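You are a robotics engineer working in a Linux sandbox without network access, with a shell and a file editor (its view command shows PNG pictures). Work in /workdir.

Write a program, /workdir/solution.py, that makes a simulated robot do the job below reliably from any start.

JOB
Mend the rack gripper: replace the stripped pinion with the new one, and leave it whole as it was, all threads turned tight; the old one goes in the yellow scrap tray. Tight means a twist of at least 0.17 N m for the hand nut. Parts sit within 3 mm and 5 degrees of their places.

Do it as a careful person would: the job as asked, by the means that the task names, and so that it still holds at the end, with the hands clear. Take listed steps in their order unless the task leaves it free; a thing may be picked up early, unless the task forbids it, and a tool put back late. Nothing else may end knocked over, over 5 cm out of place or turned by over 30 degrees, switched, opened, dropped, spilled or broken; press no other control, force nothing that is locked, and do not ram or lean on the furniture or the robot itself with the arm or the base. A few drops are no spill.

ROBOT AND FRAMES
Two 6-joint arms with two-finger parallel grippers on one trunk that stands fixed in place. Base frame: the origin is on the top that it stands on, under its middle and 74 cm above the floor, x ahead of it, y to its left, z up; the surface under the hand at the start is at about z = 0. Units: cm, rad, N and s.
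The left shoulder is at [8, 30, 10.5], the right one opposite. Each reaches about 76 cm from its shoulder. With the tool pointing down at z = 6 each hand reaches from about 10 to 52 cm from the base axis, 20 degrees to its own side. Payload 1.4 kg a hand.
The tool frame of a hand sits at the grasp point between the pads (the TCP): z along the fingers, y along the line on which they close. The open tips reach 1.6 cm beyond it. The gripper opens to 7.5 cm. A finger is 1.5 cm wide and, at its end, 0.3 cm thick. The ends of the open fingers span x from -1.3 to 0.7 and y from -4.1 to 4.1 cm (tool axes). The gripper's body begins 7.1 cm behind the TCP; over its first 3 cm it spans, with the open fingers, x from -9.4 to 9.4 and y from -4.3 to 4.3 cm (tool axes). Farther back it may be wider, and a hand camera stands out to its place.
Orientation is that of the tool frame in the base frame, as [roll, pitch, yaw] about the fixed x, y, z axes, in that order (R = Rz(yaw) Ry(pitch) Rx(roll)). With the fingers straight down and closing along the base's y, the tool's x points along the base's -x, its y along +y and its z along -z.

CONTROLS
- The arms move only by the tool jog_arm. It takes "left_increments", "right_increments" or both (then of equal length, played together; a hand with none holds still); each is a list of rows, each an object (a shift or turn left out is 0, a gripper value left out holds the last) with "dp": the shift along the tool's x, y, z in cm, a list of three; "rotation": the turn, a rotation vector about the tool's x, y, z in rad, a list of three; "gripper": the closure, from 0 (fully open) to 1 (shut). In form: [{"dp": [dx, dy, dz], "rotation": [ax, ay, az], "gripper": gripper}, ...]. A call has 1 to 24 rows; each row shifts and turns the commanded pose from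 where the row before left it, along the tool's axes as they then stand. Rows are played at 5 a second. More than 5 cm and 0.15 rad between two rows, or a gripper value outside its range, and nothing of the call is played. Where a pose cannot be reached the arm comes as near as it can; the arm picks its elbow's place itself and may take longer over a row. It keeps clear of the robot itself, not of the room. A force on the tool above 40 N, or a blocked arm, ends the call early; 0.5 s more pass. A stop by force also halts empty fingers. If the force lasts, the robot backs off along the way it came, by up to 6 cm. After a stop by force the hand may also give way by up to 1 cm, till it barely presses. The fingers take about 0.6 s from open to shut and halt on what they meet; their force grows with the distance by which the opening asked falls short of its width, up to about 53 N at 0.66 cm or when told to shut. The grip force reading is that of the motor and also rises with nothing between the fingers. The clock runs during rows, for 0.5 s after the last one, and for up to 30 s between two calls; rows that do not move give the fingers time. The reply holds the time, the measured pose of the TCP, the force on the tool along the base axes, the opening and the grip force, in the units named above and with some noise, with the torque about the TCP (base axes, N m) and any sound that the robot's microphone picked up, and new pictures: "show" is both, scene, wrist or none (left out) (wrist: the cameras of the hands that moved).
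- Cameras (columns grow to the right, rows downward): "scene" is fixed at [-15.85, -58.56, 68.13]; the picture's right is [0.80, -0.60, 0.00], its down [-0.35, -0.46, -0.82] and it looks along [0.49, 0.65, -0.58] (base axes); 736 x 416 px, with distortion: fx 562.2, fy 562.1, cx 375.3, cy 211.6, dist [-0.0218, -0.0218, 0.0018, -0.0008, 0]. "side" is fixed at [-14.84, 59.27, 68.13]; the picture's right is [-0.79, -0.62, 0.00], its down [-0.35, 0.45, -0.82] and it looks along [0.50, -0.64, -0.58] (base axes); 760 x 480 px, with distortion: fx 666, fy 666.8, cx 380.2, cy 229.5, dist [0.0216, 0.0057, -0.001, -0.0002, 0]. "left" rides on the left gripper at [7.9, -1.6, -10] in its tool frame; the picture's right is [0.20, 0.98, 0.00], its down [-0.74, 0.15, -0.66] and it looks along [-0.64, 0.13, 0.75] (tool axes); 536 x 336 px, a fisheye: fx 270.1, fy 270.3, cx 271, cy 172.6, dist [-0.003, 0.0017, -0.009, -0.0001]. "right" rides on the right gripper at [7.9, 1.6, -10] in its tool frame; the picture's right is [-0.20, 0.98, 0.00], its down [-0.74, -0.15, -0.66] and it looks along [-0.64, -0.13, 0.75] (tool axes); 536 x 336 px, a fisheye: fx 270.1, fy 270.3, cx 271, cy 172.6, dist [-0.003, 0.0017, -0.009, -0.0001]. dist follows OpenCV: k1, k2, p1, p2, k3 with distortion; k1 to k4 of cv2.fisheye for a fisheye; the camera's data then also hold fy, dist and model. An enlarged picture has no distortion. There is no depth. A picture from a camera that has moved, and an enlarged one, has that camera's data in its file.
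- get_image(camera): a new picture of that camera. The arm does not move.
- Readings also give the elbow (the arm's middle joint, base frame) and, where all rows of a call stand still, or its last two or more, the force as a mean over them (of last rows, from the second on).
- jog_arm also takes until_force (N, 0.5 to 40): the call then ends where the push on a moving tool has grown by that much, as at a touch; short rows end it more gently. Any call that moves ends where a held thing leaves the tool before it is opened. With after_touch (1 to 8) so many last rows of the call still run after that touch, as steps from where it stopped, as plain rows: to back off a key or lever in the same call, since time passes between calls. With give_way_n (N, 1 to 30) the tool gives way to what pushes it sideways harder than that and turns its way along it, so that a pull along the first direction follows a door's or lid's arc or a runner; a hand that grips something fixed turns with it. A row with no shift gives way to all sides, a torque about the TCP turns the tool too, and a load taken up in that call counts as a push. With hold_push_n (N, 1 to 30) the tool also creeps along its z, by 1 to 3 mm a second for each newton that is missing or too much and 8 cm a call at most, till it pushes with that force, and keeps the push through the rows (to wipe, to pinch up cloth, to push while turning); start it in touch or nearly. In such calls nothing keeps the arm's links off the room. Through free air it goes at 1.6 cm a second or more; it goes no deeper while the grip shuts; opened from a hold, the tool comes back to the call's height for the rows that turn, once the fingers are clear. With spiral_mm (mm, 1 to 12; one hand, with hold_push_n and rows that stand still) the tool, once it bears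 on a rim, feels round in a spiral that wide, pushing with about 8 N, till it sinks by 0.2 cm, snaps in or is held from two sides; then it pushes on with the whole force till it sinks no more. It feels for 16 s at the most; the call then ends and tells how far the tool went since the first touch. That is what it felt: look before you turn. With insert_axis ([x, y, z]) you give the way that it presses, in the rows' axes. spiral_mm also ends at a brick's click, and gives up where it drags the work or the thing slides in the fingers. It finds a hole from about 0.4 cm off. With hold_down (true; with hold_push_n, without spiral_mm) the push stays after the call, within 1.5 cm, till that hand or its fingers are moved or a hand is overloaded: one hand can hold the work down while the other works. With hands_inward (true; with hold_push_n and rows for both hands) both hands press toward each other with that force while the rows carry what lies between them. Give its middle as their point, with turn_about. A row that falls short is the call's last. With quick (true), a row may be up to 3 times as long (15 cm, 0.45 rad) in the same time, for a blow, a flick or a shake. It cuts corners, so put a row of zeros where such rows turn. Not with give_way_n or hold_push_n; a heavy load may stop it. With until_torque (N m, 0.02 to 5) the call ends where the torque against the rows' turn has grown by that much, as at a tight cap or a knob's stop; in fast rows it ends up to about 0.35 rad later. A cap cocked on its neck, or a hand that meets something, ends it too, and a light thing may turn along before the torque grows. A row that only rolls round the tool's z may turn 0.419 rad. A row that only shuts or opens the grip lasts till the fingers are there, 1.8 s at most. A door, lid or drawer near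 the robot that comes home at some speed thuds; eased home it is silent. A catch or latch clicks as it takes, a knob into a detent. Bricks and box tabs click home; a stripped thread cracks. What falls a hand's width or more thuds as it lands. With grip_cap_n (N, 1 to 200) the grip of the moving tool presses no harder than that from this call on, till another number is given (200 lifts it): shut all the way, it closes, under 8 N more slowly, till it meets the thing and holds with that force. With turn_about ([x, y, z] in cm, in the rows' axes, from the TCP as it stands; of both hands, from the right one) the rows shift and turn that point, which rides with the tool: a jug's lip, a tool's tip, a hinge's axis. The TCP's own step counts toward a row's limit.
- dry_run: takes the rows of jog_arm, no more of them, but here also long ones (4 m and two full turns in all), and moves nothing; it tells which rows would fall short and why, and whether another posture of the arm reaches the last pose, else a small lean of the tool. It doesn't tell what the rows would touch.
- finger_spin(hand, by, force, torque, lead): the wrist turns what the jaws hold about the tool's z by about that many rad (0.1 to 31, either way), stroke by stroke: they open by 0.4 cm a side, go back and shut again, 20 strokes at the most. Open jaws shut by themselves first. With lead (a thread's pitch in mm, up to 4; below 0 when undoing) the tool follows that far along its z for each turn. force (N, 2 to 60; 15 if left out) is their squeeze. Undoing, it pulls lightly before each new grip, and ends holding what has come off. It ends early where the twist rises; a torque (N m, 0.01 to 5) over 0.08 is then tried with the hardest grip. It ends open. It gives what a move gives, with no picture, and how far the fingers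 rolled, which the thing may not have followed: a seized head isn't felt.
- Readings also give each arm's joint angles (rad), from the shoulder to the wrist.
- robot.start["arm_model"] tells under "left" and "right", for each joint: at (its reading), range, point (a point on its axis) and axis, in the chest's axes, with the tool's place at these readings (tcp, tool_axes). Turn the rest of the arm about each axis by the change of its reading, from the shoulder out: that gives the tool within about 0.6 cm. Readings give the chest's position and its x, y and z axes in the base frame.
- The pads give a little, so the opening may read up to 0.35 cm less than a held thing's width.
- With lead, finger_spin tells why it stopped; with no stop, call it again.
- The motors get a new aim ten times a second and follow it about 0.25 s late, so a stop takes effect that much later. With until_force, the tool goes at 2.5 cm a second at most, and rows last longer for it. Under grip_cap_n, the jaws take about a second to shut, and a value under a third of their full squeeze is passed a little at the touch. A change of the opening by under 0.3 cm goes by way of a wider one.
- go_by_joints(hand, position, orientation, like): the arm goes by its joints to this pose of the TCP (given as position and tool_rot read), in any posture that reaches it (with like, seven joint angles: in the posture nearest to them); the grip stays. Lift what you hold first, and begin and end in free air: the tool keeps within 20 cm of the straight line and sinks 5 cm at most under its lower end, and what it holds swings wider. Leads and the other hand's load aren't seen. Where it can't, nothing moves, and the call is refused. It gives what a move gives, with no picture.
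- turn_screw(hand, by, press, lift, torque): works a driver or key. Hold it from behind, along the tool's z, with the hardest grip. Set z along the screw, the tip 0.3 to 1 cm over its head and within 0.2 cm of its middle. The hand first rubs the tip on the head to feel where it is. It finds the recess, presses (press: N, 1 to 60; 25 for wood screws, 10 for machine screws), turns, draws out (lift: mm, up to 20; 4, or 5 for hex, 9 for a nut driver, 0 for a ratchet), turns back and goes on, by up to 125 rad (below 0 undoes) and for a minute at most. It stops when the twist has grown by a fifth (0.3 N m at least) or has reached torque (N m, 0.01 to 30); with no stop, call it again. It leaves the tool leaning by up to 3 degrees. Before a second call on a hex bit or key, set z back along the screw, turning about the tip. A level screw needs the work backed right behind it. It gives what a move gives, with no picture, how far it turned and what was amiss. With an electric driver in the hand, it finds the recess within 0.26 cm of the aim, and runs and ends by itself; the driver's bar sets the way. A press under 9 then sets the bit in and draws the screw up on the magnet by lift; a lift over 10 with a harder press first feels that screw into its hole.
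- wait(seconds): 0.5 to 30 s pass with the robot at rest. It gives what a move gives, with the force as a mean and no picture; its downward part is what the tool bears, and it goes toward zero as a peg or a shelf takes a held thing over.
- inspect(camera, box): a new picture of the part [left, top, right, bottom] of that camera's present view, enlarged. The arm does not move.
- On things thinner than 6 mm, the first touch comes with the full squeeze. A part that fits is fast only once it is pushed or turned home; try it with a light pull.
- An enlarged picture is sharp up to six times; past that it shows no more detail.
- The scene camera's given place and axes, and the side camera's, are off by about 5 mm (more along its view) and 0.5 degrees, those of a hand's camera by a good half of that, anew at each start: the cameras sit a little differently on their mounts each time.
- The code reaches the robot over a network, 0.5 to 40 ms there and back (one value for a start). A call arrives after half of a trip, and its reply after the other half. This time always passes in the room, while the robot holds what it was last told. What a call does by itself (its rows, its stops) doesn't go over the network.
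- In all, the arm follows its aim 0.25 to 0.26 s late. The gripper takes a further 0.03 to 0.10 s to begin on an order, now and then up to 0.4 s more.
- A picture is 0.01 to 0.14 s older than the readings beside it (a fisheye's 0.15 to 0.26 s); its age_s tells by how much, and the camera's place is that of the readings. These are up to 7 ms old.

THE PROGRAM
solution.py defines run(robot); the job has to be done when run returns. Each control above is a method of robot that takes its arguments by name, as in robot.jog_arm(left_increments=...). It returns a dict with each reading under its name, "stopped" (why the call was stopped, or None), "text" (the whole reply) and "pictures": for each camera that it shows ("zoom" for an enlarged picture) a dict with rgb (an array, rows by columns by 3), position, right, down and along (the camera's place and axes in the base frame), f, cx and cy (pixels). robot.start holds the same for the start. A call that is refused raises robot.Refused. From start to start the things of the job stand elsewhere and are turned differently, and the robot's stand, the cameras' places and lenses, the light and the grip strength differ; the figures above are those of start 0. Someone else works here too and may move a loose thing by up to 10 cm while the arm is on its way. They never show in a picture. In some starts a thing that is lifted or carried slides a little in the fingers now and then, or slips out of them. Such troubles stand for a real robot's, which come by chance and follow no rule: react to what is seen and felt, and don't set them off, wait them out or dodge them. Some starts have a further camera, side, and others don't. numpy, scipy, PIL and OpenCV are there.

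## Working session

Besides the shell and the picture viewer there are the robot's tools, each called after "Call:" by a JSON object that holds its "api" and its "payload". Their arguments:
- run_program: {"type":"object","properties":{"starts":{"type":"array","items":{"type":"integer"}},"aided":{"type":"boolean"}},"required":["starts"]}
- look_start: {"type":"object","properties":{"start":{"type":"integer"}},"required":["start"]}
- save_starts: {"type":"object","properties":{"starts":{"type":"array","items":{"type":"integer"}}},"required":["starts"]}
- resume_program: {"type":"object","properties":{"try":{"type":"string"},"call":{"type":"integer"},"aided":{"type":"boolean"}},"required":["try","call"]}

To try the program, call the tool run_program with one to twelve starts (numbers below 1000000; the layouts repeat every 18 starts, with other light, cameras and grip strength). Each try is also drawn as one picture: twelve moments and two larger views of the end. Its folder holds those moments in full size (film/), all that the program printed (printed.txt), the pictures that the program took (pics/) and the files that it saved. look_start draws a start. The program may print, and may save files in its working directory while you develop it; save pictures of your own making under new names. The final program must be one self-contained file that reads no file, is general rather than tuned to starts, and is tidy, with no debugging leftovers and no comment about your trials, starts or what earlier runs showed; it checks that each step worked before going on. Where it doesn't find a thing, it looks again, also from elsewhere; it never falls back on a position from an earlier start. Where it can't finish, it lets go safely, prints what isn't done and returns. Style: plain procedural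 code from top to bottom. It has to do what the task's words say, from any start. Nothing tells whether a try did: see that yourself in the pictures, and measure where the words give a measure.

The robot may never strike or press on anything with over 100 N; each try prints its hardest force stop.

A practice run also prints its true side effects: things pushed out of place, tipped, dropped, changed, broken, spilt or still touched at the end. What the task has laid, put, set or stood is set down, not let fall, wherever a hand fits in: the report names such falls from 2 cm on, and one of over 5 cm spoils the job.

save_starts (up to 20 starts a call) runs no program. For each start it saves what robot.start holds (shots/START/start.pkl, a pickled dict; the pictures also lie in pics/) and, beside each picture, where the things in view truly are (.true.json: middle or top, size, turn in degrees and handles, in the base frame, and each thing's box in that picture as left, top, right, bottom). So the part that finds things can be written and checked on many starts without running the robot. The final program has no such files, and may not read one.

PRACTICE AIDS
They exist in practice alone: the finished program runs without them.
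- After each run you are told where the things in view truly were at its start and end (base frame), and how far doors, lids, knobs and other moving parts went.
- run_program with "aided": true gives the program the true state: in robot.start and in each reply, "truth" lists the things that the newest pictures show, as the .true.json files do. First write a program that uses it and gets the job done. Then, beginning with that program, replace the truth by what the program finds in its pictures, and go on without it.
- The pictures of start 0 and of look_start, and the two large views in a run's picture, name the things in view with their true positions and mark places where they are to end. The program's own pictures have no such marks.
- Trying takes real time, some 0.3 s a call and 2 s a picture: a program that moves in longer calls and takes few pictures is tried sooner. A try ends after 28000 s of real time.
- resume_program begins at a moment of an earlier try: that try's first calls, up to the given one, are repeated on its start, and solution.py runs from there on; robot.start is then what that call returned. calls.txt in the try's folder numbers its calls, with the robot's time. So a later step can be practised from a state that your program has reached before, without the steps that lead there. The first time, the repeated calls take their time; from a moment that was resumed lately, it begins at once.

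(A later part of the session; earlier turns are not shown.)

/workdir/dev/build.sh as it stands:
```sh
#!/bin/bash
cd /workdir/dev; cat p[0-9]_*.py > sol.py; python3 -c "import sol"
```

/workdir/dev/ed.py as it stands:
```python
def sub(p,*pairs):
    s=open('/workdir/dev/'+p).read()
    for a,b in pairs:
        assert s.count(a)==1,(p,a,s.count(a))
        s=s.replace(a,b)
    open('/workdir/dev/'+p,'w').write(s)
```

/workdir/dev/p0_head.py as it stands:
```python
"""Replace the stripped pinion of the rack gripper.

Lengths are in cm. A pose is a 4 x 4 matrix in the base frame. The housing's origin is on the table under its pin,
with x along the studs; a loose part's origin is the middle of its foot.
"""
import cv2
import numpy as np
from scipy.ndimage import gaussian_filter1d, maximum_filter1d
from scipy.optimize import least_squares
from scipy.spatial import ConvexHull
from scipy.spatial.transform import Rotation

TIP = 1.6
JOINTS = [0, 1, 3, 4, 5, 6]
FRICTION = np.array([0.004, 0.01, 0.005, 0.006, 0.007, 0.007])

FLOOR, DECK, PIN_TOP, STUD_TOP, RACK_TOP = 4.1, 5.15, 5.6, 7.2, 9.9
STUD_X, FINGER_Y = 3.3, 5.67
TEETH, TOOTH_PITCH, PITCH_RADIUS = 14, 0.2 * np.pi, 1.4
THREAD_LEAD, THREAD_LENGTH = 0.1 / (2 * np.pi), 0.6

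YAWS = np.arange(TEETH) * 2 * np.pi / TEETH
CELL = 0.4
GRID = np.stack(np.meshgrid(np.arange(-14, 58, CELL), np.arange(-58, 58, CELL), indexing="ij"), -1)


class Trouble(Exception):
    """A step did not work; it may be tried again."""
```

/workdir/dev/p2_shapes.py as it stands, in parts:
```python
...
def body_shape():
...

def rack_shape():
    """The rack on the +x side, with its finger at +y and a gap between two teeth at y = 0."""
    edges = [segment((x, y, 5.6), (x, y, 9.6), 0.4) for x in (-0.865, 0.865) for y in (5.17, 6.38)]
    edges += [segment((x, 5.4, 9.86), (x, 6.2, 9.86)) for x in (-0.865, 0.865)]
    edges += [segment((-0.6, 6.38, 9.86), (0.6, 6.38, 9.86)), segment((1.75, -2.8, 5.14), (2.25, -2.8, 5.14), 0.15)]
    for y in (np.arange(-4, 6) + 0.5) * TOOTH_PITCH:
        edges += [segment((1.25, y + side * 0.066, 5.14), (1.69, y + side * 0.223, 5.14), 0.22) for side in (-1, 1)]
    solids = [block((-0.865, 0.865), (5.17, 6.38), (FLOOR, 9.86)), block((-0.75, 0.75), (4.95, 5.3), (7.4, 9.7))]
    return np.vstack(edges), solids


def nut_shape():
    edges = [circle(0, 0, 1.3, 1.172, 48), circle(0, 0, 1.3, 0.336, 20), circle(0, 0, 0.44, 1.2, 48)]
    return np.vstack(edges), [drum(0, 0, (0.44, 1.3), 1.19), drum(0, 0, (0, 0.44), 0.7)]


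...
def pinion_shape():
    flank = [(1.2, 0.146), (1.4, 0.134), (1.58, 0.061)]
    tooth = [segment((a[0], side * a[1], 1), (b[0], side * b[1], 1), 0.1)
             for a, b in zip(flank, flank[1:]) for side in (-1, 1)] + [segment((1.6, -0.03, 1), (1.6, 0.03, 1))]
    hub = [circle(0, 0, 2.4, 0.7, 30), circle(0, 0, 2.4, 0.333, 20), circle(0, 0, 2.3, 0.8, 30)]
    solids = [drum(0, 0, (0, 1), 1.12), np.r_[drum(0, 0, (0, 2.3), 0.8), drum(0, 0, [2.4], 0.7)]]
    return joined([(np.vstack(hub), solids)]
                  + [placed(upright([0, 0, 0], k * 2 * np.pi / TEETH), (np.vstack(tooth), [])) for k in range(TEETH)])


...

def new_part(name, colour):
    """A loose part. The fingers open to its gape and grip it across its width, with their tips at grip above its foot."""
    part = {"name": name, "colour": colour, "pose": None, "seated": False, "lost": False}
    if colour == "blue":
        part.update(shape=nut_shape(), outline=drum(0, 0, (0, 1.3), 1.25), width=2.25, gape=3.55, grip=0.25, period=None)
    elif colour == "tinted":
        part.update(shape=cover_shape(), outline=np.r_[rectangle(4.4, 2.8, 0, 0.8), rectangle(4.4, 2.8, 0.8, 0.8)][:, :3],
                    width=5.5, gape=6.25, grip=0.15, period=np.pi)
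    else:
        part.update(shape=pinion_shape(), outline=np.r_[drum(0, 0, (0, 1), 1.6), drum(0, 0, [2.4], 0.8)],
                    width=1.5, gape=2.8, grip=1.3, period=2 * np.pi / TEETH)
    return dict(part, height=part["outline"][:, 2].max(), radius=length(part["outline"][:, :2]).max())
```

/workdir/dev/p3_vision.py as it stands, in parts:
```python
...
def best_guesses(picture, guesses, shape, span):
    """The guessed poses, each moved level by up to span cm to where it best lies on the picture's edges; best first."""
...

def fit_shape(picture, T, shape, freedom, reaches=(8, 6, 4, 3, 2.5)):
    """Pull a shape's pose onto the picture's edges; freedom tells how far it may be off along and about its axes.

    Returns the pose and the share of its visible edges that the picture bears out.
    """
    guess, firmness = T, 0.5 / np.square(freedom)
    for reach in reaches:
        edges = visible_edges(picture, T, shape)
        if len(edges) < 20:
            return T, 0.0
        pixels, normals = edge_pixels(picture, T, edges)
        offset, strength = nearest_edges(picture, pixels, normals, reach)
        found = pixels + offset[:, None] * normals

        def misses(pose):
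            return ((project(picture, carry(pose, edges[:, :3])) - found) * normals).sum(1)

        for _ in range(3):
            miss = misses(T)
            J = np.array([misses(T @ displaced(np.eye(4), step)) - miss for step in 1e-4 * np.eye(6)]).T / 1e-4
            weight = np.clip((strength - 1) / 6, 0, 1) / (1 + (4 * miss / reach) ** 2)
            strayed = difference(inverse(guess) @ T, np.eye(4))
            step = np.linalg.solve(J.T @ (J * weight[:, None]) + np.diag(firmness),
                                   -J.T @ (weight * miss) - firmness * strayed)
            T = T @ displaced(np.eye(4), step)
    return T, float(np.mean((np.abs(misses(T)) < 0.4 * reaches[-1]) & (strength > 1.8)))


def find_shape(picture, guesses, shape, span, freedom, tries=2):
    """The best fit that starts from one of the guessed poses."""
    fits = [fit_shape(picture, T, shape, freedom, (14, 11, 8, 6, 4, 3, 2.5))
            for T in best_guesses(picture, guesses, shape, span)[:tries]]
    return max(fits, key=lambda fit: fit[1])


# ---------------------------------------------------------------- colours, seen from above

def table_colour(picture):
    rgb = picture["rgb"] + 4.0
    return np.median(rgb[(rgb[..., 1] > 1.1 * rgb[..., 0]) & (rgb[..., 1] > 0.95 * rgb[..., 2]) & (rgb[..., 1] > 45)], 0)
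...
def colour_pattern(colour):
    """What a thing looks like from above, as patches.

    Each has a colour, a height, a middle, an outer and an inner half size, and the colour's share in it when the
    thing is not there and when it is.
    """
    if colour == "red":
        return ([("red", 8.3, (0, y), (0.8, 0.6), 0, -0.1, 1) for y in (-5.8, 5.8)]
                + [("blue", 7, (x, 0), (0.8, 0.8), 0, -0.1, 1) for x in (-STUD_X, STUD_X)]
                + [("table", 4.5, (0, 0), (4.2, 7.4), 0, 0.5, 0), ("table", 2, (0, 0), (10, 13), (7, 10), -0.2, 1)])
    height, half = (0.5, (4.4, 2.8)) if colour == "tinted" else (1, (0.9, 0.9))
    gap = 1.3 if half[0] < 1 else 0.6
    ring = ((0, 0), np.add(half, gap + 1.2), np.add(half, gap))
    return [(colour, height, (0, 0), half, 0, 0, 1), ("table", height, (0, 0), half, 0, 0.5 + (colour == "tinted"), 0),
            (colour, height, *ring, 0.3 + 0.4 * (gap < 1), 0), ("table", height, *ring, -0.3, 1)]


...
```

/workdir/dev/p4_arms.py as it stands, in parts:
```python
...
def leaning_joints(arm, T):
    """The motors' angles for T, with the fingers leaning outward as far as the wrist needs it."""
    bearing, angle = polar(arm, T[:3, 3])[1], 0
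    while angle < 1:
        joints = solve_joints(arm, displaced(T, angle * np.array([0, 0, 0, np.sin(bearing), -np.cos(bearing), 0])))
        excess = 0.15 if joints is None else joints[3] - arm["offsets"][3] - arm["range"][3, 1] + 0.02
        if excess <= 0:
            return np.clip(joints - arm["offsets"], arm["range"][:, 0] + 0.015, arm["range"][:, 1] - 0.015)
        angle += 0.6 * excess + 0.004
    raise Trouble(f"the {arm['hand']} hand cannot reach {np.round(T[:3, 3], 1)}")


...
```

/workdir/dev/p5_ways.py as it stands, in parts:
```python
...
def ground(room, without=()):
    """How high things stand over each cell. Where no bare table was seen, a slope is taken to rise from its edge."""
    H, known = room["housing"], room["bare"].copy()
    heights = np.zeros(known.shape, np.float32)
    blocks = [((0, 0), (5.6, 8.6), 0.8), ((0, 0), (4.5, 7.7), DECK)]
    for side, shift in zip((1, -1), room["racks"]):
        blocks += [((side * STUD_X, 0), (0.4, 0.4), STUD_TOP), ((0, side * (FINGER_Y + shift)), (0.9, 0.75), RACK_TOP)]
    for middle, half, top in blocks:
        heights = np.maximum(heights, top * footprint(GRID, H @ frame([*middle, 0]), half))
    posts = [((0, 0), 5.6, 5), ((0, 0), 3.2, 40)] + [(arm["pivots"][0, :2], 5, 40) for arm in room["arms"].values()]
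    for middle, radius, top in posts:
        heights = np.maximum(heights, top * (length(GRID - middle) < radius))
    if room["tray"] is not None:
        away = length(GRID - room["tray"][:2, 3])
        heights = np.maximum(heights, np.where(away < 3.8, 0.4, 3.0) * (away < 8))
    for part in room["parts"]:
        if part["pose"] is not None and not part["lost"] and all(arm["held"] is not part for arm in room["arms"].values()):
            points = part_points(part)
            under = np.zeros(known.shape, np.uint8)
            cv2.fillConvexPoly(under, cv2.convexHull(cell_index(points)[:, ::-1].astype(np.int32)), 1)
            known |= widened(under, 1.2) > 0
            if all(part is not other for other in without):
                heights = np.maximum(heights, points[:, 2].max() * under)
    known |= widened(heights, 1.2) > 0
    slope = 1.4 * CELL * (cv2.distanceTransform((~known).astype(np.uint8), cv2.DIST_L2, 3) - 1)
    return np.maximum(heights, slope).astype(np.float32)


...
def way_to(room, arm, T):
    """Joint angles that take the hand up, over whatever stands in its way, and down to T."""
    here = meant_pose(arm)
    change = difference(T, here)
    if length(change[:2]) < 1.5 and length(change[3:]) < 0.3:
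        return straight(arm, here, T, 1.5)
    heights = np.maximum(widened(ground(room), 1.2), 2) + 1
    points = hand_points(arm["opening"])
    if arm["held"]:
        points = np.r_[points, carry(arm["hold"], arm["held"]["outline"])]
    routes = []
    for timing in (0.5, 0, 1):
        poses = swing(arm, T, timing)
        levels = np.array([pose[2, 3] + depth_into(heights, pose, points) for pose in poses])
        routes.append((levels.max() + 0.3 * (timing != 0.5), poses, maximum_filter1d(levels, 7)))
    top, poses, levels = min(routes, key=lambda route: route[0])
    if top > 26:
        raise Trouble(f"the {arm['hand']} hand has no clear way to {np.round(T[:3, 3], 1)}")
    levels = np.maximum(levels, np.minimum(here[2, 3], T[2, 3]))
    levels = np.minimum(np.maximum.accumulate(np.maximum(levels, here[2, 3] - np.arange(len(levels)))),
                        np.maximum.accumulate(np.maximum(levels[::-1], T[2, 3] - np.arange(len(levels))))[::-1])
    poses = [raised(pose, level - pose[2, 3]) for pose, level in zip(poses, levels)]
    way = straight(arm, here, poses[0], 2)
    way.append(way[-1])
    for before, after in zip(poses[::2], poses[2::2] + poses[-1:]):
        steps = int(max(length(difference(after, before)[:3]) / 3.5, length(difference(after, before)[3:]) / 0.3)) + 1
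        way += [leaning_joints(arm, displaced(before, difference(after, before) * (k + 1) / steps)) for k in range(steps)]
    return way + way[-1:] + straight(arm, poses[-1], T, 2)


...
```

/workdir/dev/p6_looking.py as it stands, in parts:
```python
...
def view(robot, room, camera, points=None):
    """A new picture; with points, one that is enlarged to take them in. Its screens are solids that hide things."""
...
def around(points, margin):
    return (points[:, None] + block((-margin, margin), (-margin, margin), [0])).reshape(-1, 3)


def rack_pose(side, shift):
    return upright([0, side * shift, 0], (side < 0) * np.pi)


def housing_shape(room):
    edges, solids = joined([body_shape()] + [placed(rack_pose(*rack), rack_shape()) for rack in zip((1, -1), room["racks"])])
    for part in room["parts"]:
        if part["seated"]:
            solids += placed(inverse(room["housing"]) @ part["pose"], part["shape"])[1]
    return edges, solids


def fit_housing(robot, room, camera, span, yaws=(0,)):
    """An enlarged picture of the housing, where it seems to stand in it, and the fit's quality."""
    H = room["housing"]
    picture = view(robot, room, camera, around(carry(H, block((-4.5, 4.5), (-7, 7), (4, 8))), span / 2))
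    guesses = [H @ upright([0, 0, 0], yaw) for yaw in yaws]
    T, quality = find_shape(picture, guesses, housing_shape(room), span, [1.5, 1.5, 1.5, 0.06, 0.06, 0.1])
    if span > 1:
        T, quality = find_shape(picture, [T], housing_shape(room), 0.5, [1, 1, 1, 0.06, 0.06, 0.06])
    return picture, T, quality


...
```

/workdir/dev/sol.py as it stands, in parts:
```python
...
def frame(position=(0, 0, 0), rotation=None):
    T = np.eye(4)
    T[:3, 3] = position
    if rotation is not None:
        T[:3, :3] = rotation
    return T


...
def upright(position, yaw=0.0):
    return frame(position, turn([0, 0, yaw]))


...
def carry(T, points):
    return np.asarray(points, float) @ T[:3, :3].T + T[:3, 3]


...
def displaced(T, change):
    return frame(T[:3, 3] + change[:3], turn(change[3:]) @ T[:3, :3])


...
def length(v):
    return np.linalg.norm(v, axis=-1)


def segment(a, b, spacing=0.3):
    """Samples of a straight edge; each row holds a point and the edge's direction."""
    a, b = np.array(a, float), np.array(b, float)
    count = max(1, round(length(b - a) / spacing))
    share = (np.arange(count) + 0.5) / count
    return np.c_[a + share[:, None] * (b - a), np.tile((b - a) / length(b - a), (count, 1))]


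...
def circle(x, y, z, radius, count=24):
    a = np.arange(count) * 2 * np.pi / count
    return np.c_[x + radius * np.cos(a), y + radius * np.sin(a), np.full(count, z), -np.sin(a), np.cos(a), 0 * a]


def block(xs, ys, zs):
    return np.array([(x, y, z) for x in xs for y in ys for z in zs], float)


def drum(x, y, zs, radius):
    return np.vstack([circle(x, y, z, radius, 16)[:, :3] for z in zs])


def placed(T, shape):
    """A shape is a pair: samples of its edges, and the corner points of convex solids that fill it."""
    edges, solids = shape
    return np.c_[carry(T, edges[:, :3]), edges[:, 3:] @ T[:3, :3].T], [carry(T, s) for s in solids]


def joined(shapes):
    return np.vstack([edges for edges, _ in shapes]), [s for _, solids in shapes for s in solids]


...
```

View /workdir/v/a.png

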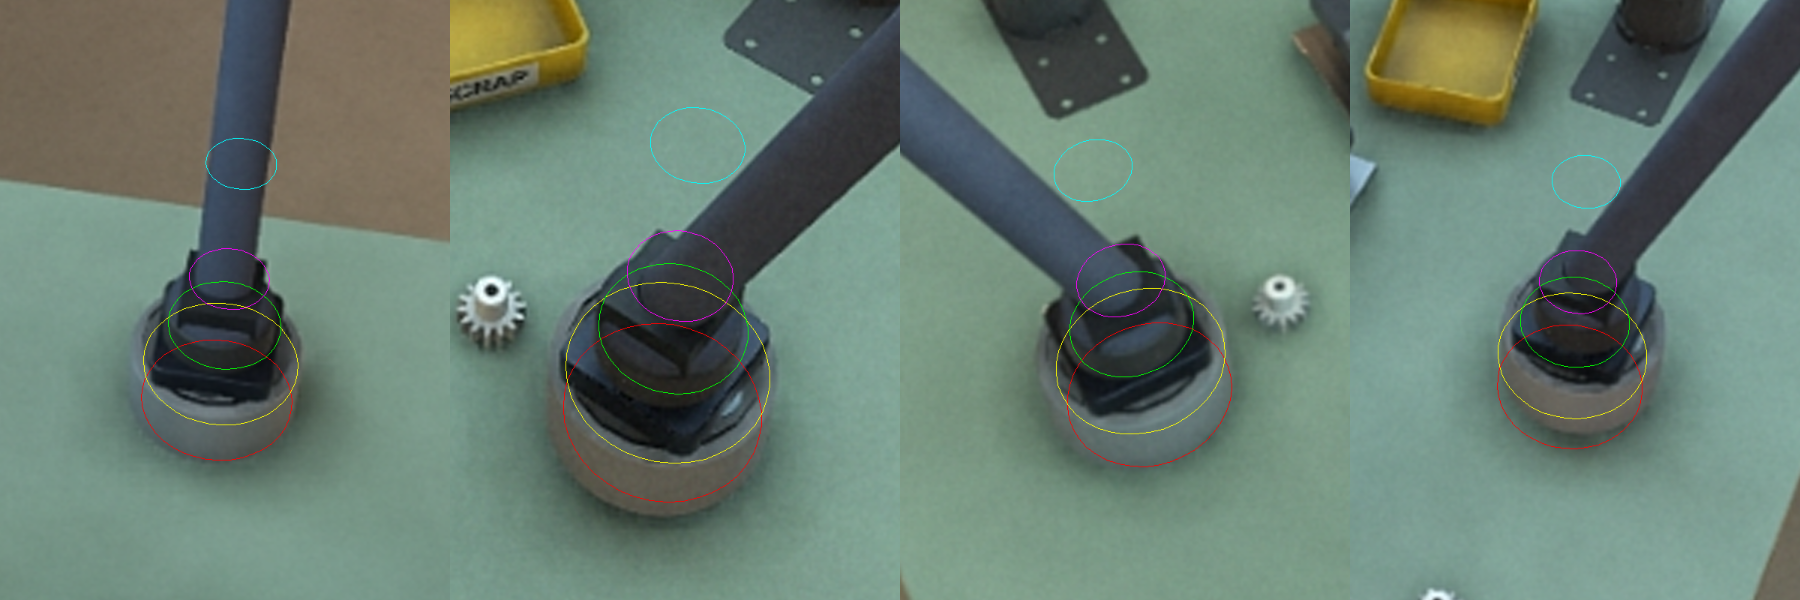

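```bash
cd /workdir/dev; mkdir -p old/v18; cp p[0-9]_*.py old/v18/; cat > e1.py <<'E'
from ed import sub
sub('p0_head.py',
('''    """A step did not work; it may be tried again."""
''','''    """A step did not work; it may be tried again."""


class NoWay(Trouble):
    """A move cannot be planned; nothing has moved."""
'''))
sub('p2_shapes.py',
('''def rack_shape():
    """The rack on the +x side, with its finger at +y and a gap between two teeth at y = 0."""''',
'''def rack_shape(teeth=True):
    """The rack on the +x side, with its finger at +y and a gap between two teeth at y = 0."""'''),
('''    edges += [segment((-0.6, 6.38, 9.86), (0.6, 6.38, 9.86)), segment((1.75, -2.8, 5.14), (2.25, -2.8, 5.14), 0.15)]
    for y in (np.arange(-4, 6) + 0.5) * TOOTH_PITCH:
        edges += [segment((1.25, y + side * 0.066, 5.14), (1.69, y + side * 0.223, 5.14), 0.22) for side in (-1, 1)]
''','''    edges.append(segment((-0.6, 6.38, 9.86), (0.6, 6.38, 9.86)))
    if teeth:
        edges.append(segment((1.75, -2.8, 5.14), (2.25, -2.8, 5.14), 0.15))
        edges += [segment((1.25, y + side * 0.066, 5.14), (1.69, y + side * 0.223, 5.14), 0.22)
                  for y in (np.arange(-4, 6) + 0.5) * TOOTH_PITCH for side in (-1, 1)]
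'''),
('''    edges = [circle(0, 0, 1.3, 1.172, 48), circle(0, 0, 1.3, 0.336, 20), circle(0, 0, 0.44, 1.2, 48)]
''','''    edges = [circle(0, 0, 1.3, 1.172, 48), circle(0, 0, 1.3, 0.336, 20), circle(0, 0, 0.44, 1.2, 48),
             circle(0, 0, 0, 0.7, 30), circle(0, 0, 0, 0.336, 20)]
'''),
('''    tooth = [segment((a[0], side * a[1], 1), (b[0], side * b[1], 1), 0.1)
             for a, b in zip(flank, flank[1:]) for side in (-1, 1)] + [segment((1.6, -0.03, 1), (1.6, 0.03, 1))]
    hub = [circle(0, 0, 2.4, 0.7, 30), circle(0, 0, 2.4, 0.333, 20), circle(0, 0, 2.3, 0.8, 30)]
    solids = [drum(0, 0, (0, 1), 1.12), np.r_[drum(0, 0, (0, 2.3), 0.8), drum(0, 0, [2.4], 0.7)]]
''','''    tooth = [segment((a[0], side * a[1], z), (b[0], side * b[1], z), 0.1)
             for a, b in zip(flank, flank[1:]) for side in (-1, 1) for z in (0, 1)]
    tooth += [segment((1.6, -0.03, z), (1.6, 0.03, z)) for z in (0, 1)]
    hub = [circle(0, 0, 2.4, 0.7, 30), circle(0, 0, 2.4, 0.333, 20), circle(0, 0, 2.3, 0.8, 30), circle(0, 0, 0, 0.333, 20)]
    solids = [drum(0, 0, (0, 1), 1.66), np.r_[drum(0, 0, (0, 2.3), 0.8), drum(0, 0, [2.4], 0.7)]]
'''),
('''def new_part(name, colour):
    """A loose part. The fingers open to its gape and grip it across its width, with their tips at grip above its foot."""
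    part = {"name": name, "colour": colour, "pose": None, "seated": False, "lost": False}
    if colour == "blue":
        part.update(shape=nut_shape(), outline=drum(0, 0, (0, 1.3), 1.25), width=2.25, gape=3.55, grip=0.25, period=None)
''','''def new_part(name, colour, place):
    """A part with its place in the housing. It looks the same again after a turn by its period, if it is not round.

    The fingers open to its gape and grip it across its width, with their tips at grip above its foot.
    """
    part = {"name": name, "colour": colour, "place": frame(place), "seated": True, "lost": False}
    if colour == "blue":
        part.update(shape=nut_shape(), outline=np.r_[drum(0, 0, (0.44, 1.3), 1.25), drum(0, 0, [0], 0.7)],
                    width=2.25, gape=3.55, grip=0.25, period=0)
'''))
sub('p3_vision.py',
('''def fit_shape(picture, T, shape, freedom, reaches=(8, 6, 4, 3, 2.5)):''','''def fit_shape(picture, T, shape, freedom, reaches=(14, 11, 8, 6, 4, 3, 2.5)):'''),
('''    fits = [fit_shape(picture, T, shape, freedom, (14, 11, 8, 6, 4, 3, 2.5))
            for T in best_guesses(picture, guesses, shape, span)[:tries]]
    return max(fits, key=lambda fit: fit[1])
''','''    fits = [fit_shape(picture, T, shape, freedom) for T in best_guesses(picture, guesses, shape, span)[:tries]]
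    T, quality = max(fits, key=lambda fit: fit[1])
    for _ in range(3):
        better = fit_shape(picture, T, shape, freedom)
        if quality > 0.8 or better[1] < quality:
            break
        T, quality = better
    return T, quality
'''),
('''                + [("blue", 7, (x, 0), (0.8, 0.8), 0, -0.1, 1) for x in (-STUD_X, STUD_X)]
''',''))
sub('p4_arms.py',('''    raise Trouble(f"the {arm['hand']} hand cannot reach''','''    raise NoWay(f"the {arm['hand']} hand cannot reach'''))
sub('p5_ways.py',
('''    posts = [((0, 0), 5.6, 5), ((0, 0), 3.2, 40)] + [(arm["pivots"][0, :2], 5, 40) for arm in room["arms"].values()]
''','''    posts = [((0, 0), 5.3, 4.6), ((0, 0), 4.6, 6.5), ((0, 0), 3.3, 12)] + [((x, 0), 2.2, 40) for x in range(-13, 0, 2)]
    posts += [(arm["pivots"][0, :2], 5, 40) for arm in room["arms"].values()]
'''),
('''raise Trouble(f"the {arm['hand']} hand has no clear way''','''raise NoWay(f"the {arm['hand']} hand has no clear way'''))
sub('p6_looking.py',
('''    edges, solids = joined([body_shape()] + [placed(rack_pose(*rack), rack_shape()) for rack in zip((1, -1), room["racks"])])
''','''    racks = [placed(rack_pose(side, shift), rack_shape(teeth=False)) for side, shift in zip((1, -1), room["racks"])]
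    edges, solids = joined([body_shape()] + racks)
'''),
('''def fit_housing(robot, room, camera, span, yaws=(0,)):
    """An enlarged picture of the housing, where it seems to stand in it, and the fit's quality."""
    H = room["housing"]
    picture = view(robot, room, camera, around(carry(H, block((-4.5, 4.5), (-7, 7), (4, 8))), span / 2))
    guesses = [H @ upright([0, 0, 0], yaw) for yaw in yaws]
    T, quality = find_shape(picture, guesses, housing_shape(room), span, [1.5, 1.5, 1.5, 0.06, 0.06, 0.1])
    if span > 1:
        T, quality = find_shape(picture, [T], housing_shape(room), 0.5, [1, 1, 1, 0.06, 0.06, 0.06])
    return picture, T, quality
''','''def fit_housing(robot, room, camera, span):
    """An enlarged picture of the housing, where it seems to stand in it, and the fit's quality."""
    H = room["housing"]
    picture = view(robot, room, camera, around(carry(H, block((-4.5, 4.5), (-7, 7), (4, 8))), 0.6 * span))
    guesses = [H]
    if span > 1:
        guesses = [H @ upright([0, 0, z], yaw) for z in span * np.linspace(-0.6, 0.6, 5) for yaw in (-0.09, 0, 0.09)]
    return picture, *find_shape(picture, guesses, housing_shape(room), span, [1.5, 1.5, 1.5, 0.06, 0.06, 0.1], 8)
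'''))
E
python3 e1.py; cat > t_h.py <<'E'
from dbg import *
import time,glob,re
from multiprocessing import Pool
def load(f):
    p,g,r=pickle.load(open(f,'rb'));p['tones']=255*np.sqrt(p['rgb'].astype(np.float32)/255);return p,g,r
def job(a):
    run,n,kind=a
    rooms=sorted(int(re.findall(r'room(\d+)',f)[0]) for f in glob.glob(f'{run}/room*.pkl'))
    room=pickle.load(open(f'{run}/room{max([r for r in rooms if r<=n] or rooms[:1])}.pkl','rb'))
    if not os.path.exists(f'{run}/f{n:03d}.pkl'):return ''
    p,g,r=load(f'{run}/f{n:03d}.pkl');sh=housing_shape(room);rng=np.random.default_rng(n);out=f'{run[-11:]} {n} {kind} was {r[1]:.2f}: '
    fr=[1.5,1.5,1.5,.06,.06,.1];t=time.time()
    for k in range(5):
        span=2 if kind=='fixed' else 4
        H=displaced(r[0],rng.normal(size=6)*(k>0)*([1.2,1.2,1.2,.04,.04,.05] if kind!='fixed' else [.6,.6,.3,.01,.01,.06]))
        T,q=find_shape(p,[H@upright([0,0,z],y) for z in span*np.linspace(-.6,.6,5) for y in(-.09,0,.09)],sh,span,fr,8)
        if k==0:T0=T
        out+='%.2f(%.1f) '%(q,length(T[:3,3]-T0[:3,3]))
    W=r[0]@upright([0,0,0],1.2);T,q=find_shape(p,[W@upright([0,0,z],y) for z in span*np.linspace(-.6,.6,5) for y in(-.09,0,.09)],sh,span,fr,8)
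    return out+' wrong %.2f  %.1fs'%(q,(time.time()-t)/6)
jobs=[('/workdir/runs/018_start11',121,'look')]
for run in sorted(glob.glob('/workdir/runs/018_*')):
    L=open(run+'/log.txt').read().split('\n')
    for i,l in enumerate(L):
        if 'housing q' in l:jobs.append((run,int(l.split()[0]),'fixed'))
        if 't15' in l or re.search(r'travel .* 15.5 \]',l):
            if 'arrive' in L[i+1] or 'calibrated' in L[i+1]:jobs.append((run,int(l.split()[0])+1,'look'))
with Pool(8) as P:print('\n'.join(P.map(job,jobs)))
E
bash build.sh; nproc; OMP_NUM_THREADS=1 python3 t_h.py
```

```text
2
018_start11 121 look was 0.45: 0.73(0.0) 0.71(0.0) 0.37(3.1) 0.71(0.0) 0.81(0.2)  wrong 0.27  3.4s
/018_start0 3 fixed was 0.78: 0.77(0.0) 0.77(0.0) 0.77(0.0) 0.77(0.0) 0.77(0.0)  wrong 0.34  3.8s
/018_start0 14 look was 0.87: 0.88(0.0) 0.87(0.0) 0.88(0.0) 0.88(0.0) 0.88(0.0)  wrong 0.46  4.2s
/018_start0 125 look was 0.85: 0.90(0.0) 0.44(0.3) 0.80(0.3) 0.89(0.0) 0.89(0.0)  wrong 0.37  3.4s
018_start10 3 fixed was 0.82: 0.80(0.0) 0.80(0.2) 0.80(0.0) 0.80(0.0) 0.80(0.0)  wrong 0.23  3.8s
018_start10 14 look was 0.56: 0.85(0.0) 0.83(0.1) 0.84(0.1) 0.83(0.1) 0.84(0.1)  wrong 0.29  4.0s
018_start10 138 look was 0.60: 0.68(0.0) 0.69(0.1) 0.70(0.1) 0.70(0.1) 0.70(0.1)  wrong 0.30  3.0s
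018_start11 3 fixed was 0.71: 0.74(0.0) 0.74(0.1) 0.74(0.0) 0.74(0.0) 0.74(0.0)  wrong 0.37  3.8s
018_start11 14 look was 0.88: 0.90(0.0) 0.90(0.0) 0.90(0.0) 0.90(0.0) 0.90(0.0)  wrong 0.44  3.8s
018_start12 3 fixed was 0.87: 0.88(0.0) 0.88(0.0) 0.88(0.0) 0.88(0.0) 0.88(0.0)  wrong 0.42  3.6s
018_start12 14 look was 0.81: 0.84(0.0) 0.84(0.0) 0.83(0.0) 0.84(0.0) 0.84(0.0)  wrong 0.32  3.8s
018_start14 3 fixed was 0.83: 0.82(0.0) 0.82(0.0) 0.81(0.0) 0.82(0.0) 0.82(0.0)  wrong 0.27  3.7s
018_start14 14 look was 0.90: 0.92(0.0) 0.91(0.0) 0.92(0.0) 0.92(0.0) 0.92(0.0)  wrong 0.33  3.9s
018_start14 136 look was 0.67: 0.82(0.0) 0.82(0.0) 0.82(0.0) 0.82(0.0) 0.83(0.0)  wrong 0.32  3.1s
018_start15 3 fixed was 0.68: 0.67(0.0) 0.67(0.0) 0.67(0.0) 0.67(0.0) 0.67(0.0)  wrong 0.23  3.6s
018_start15 14 look was 0.88: 0.89(0.0) 0.89(0.0) 0.89(0.0) 0.89(0.0) 0.85(0.0)  wrong 0.22  3.9s
/018_start2 3 fixed was 0.84: 0.78(0.0) 0.79(0.0) 0.78(0.0) 0.79(0.0) 0.78(0.0)  wrong 0.31  3.3s
/018_start2 14 look was 0.82: 0.79(0.0) 0.79(0.0) 0.79(0.0) 0.79(0.0) 0.79(0.0)  wrong 0.37  3.6s
/018_start2 117 look was 0.83: 0.87(0.0) 0.81(0.1) 0.82(0.1) 0.81(0.1) 0.87(0.0)  wrong 0.30  2.9s
/018_start5 3 fixed was 0.79: 0.78(0.0) 0.78(0.0) 0.78(0.0) 0.78(0.0) 0.78(0.0)  wrong 0.18  3.4s
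/018_start5 11 look was 0.86: 0.85(0.0) 0.85(0.0) 0.85(0.0) 0.85(0.0) 0.86(0.0)  wrong 0.23  3.3s
/018_start5 165 look was 0.85: 0.82(0.0) 0.82(0.0) 0.83(0.1) 0.82(0.0) 0.82(0.0)  wrong 0.20  2.4s
/018_start6 3 fixed was 0.78: 0.80(0.0) 0.80(0.0) 0.80(0.0) 0.80(0.0) 0.80(0.0)  wrong 0.20  3.4s
/018_start6 14 look was 0.92: 0.94(0.0) 0.94(0.0) 0.63(0.7) 0.94(0.0) 0.94(0.0)  wrong 0.20  3.2s
/018_start7 3 fixed was 0.77: 0.76(0.0) 0.76(0.0) 0.77(0.1) 0.77(0.0) 0.77(0.0)  wrong 0.27  2.9s
/018_start7 14 look was 0.85: 0.85(0.0) 0.86(0.0) 0.85(0.0) 0.85(0.0) 0.85(0.0)  wrong 0.48  3.0s
/018_start7 136 look was 0.82: 0.85(0.0) 0.61(0.5) 0.61(0.8) 0.61(0.8) 0.86(0.0)  wrong 0.30  2.6s
/018_start8 3 fixed was 0.73: 0.74(0.0) 0.74(0.0) 0.74(0.0) 0.74(0.0) 0.74(0.0)  wrong 0.20  2.6s
/018_start8 14 look was 0.83: 0.83(0.0) 0.83(0.0) 0.83(0.0) 0.83(0.0) 0.82(0.0)  wrong 0.28  2.6s
/018_start8 125 look was 0.81: 0.87(0.0) 0.64(0.6) 0.64(0.6) 0.87(0.0) 0.64(0.6)  wrong 0.29  2.4s
/018_start9 3 fixed was 0.80: 0.81(0.0) 0.81(0.0) 0.82(0.0) 0.81(0.0) 0.81(0.0)  wrong 0.24  2.3s
/018_start9 14 look was 0.90: 0.93(0.0) 0.93(0.0) 0.92(0.0) 0.61(0.8) 0.92(0.0)  wrong 0.37  2.1s
```

```bash
cd /workdir/dev; cat > e2.py <<'E'
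from ed import sub
sub('p3_vision.py',
('''    """The best fit that starts from one of the guessed poses."""
    fits = [fit_shape(picture, T, shape, freedom) for T in best_guesses(picture, guesses, shape, span)[:tries]]
    T, quality = max(fits, key=lambda fit: fit[1])
    for _ in range(3):
        better = fit_shape(picture, T, shape, freedom)
        if quality > 0.8 or better[1] < quality:
            break
        T, quality = better
    return T, quality
''','''    """The best fit that starts from one of the guessed poses; a weak one is tried again from nearer and farther."""
    starts, best = best_guesses(picture, guesses, shape, span)[:tries], (guesses[0], 0.0)
    for _ in range(3):
        fit = max((fit_shape(picture, T, shape, freedom) for T in starts), key=lambda fit: fit[1])
        if fit[1] <= best[1]:
            break
        best, ray = fit, carry(fit[0], shape[0][:, :3].mean(0)) - picture["pose"][:3, 3]
        if fit[1] > 0.8:
            break
        starts = [frame(stretch * ray) @ fit[0] for stretch in (-0.04, 0, 0.04)]
    return best
'''))
E
python3 e2.py; bash build.sh; sed -i 's/Pool(8)/Pool(2)/' t_h.py; OMP_NUM_THREADS=1 python3 t_h.py | grep look
```

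```text
018_start11 121 look was 0.45: 0.80(0.0) 0.81(0.0) 0.37(3.2) 0.81(0.0) 0.81(0.0)  wrong 0.27  0.7s
/018_start0 14 look was 0.87: 0.88(0.0) 0.87(0.0) 0.88(0.0) 0.88(0.0) 0.88(0.0)  wrong 0.46  0.7s
/018_start0 125 look was 0.85: 0.90(0.0) 0.81(0.2) 0.81(0.2) 0.89(0.0) 0.89(0.0)  wrong 0.37  0.7s
018_start10 14 look was 0.56: 0.85(0.0) 0.83(0.1) 0.84(0.1) 0.83(0.1) 0.84(0.1)  wrong 0.29  0.7s
018_start10 138 look was 0.60: 0.68(0.0) 0.69(0.1) 0.70(0.1) 0.70(0.1) 0.70(0.1)  wrong 0.30  0.7s
018_start11 14 look was 0.88: 0.90(0.0) 0.90(0.0) 0.90(0.0) 0.90(0.0) 0.90(0.0)  wrong 0.44  0.7s
018_start12 14 look was 0.81: 0.84(0.0) 0.84(0.0) 0.83(0.0) 0.84(0.0) 0.84(0.0)  wrong 0.33  0.7s
018_start14 14 look was 0.90: 0.92(0.0) 0.91(0.0) 0.92(0.0) 0.92(0.0) 0.92(0.0)  wrong 0.34  0.7s
018_start14 136 look was 0.67: 0.82(0.0) 0.82(0.0) 0.82(0.0) 0.82(0.0) 0.83(0.0)  wrong 0.32  0.6s
018_start15 14 look was 0.88: 0.89(0.0) 0.89(0.0) 0.89(0.0) 0.89(0.0) 0.85(0.0)  wrong 0.22  0.7s
/018_start2 14 look was 0.82: 0.79(0.0) 0.79(0.0) 0.79(0.0) 0.79(0.0) 0.79(0.0)  wrong 0.38  1.2s
/018_start2 117 look was 0.83: 0.87(0.0) 0.81(0.1) 0.82(0.1) 0.81(0.1) 0.87(0.0)  wrong 0.30  0.6s
/018_start5 11 look was 0.86: 0.85(0.0) 0.85(0.0) 0.85(0.0) 0.85(0.0) 0.86(0.0)  wrong 0.24  0.8s
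/018_start5 165 look was 0.85: 0.82(0.0) 0.82(0.0) 0.83(0.1) 0.82(0.0) 0.82(0.0)  wrong 0.20  0.6s
/018_start6 14 look was 0.92: 0.94(0.0) 0.94(0.0) 0.93(0.0) 0.94(0.0) 0.94(0.0)  wrong 0.21  1.1s
/018_start7 14 look was 0.85: 0.85(0.0) 0.86(0.0) 0.85(0.0) 0.85(0.0) 0.85(0.0)  wrong 0.48  0.8s
/018_start7 136 look was 0.82: 0.85(0.0) 0.80(0.1) 0.61(0.8) 0.61(0.8) 0.86(0.0)  wrong 0.30  0.7s
/018_start8 14 look was 0.83: 0.83(0.0) 0.83(0.0) 0.83(0.0) 0.83(0.0) 0.82(0.0)  wrong 0.28  0.7s
/018_start8 125 look was 0.81: 0.87(0.0) 0.64(0.6) 0.64(0.6) 0.87(0.0) 0.64(0.6)  wrong 0.29  0.7s
/018_start9 14 look was 0.90: 0.93(0.0) 0.93(0.0) 0.92(0.0) 0.61(0.8) 0.92(0.0)  wrong 0.37  1.1s
```

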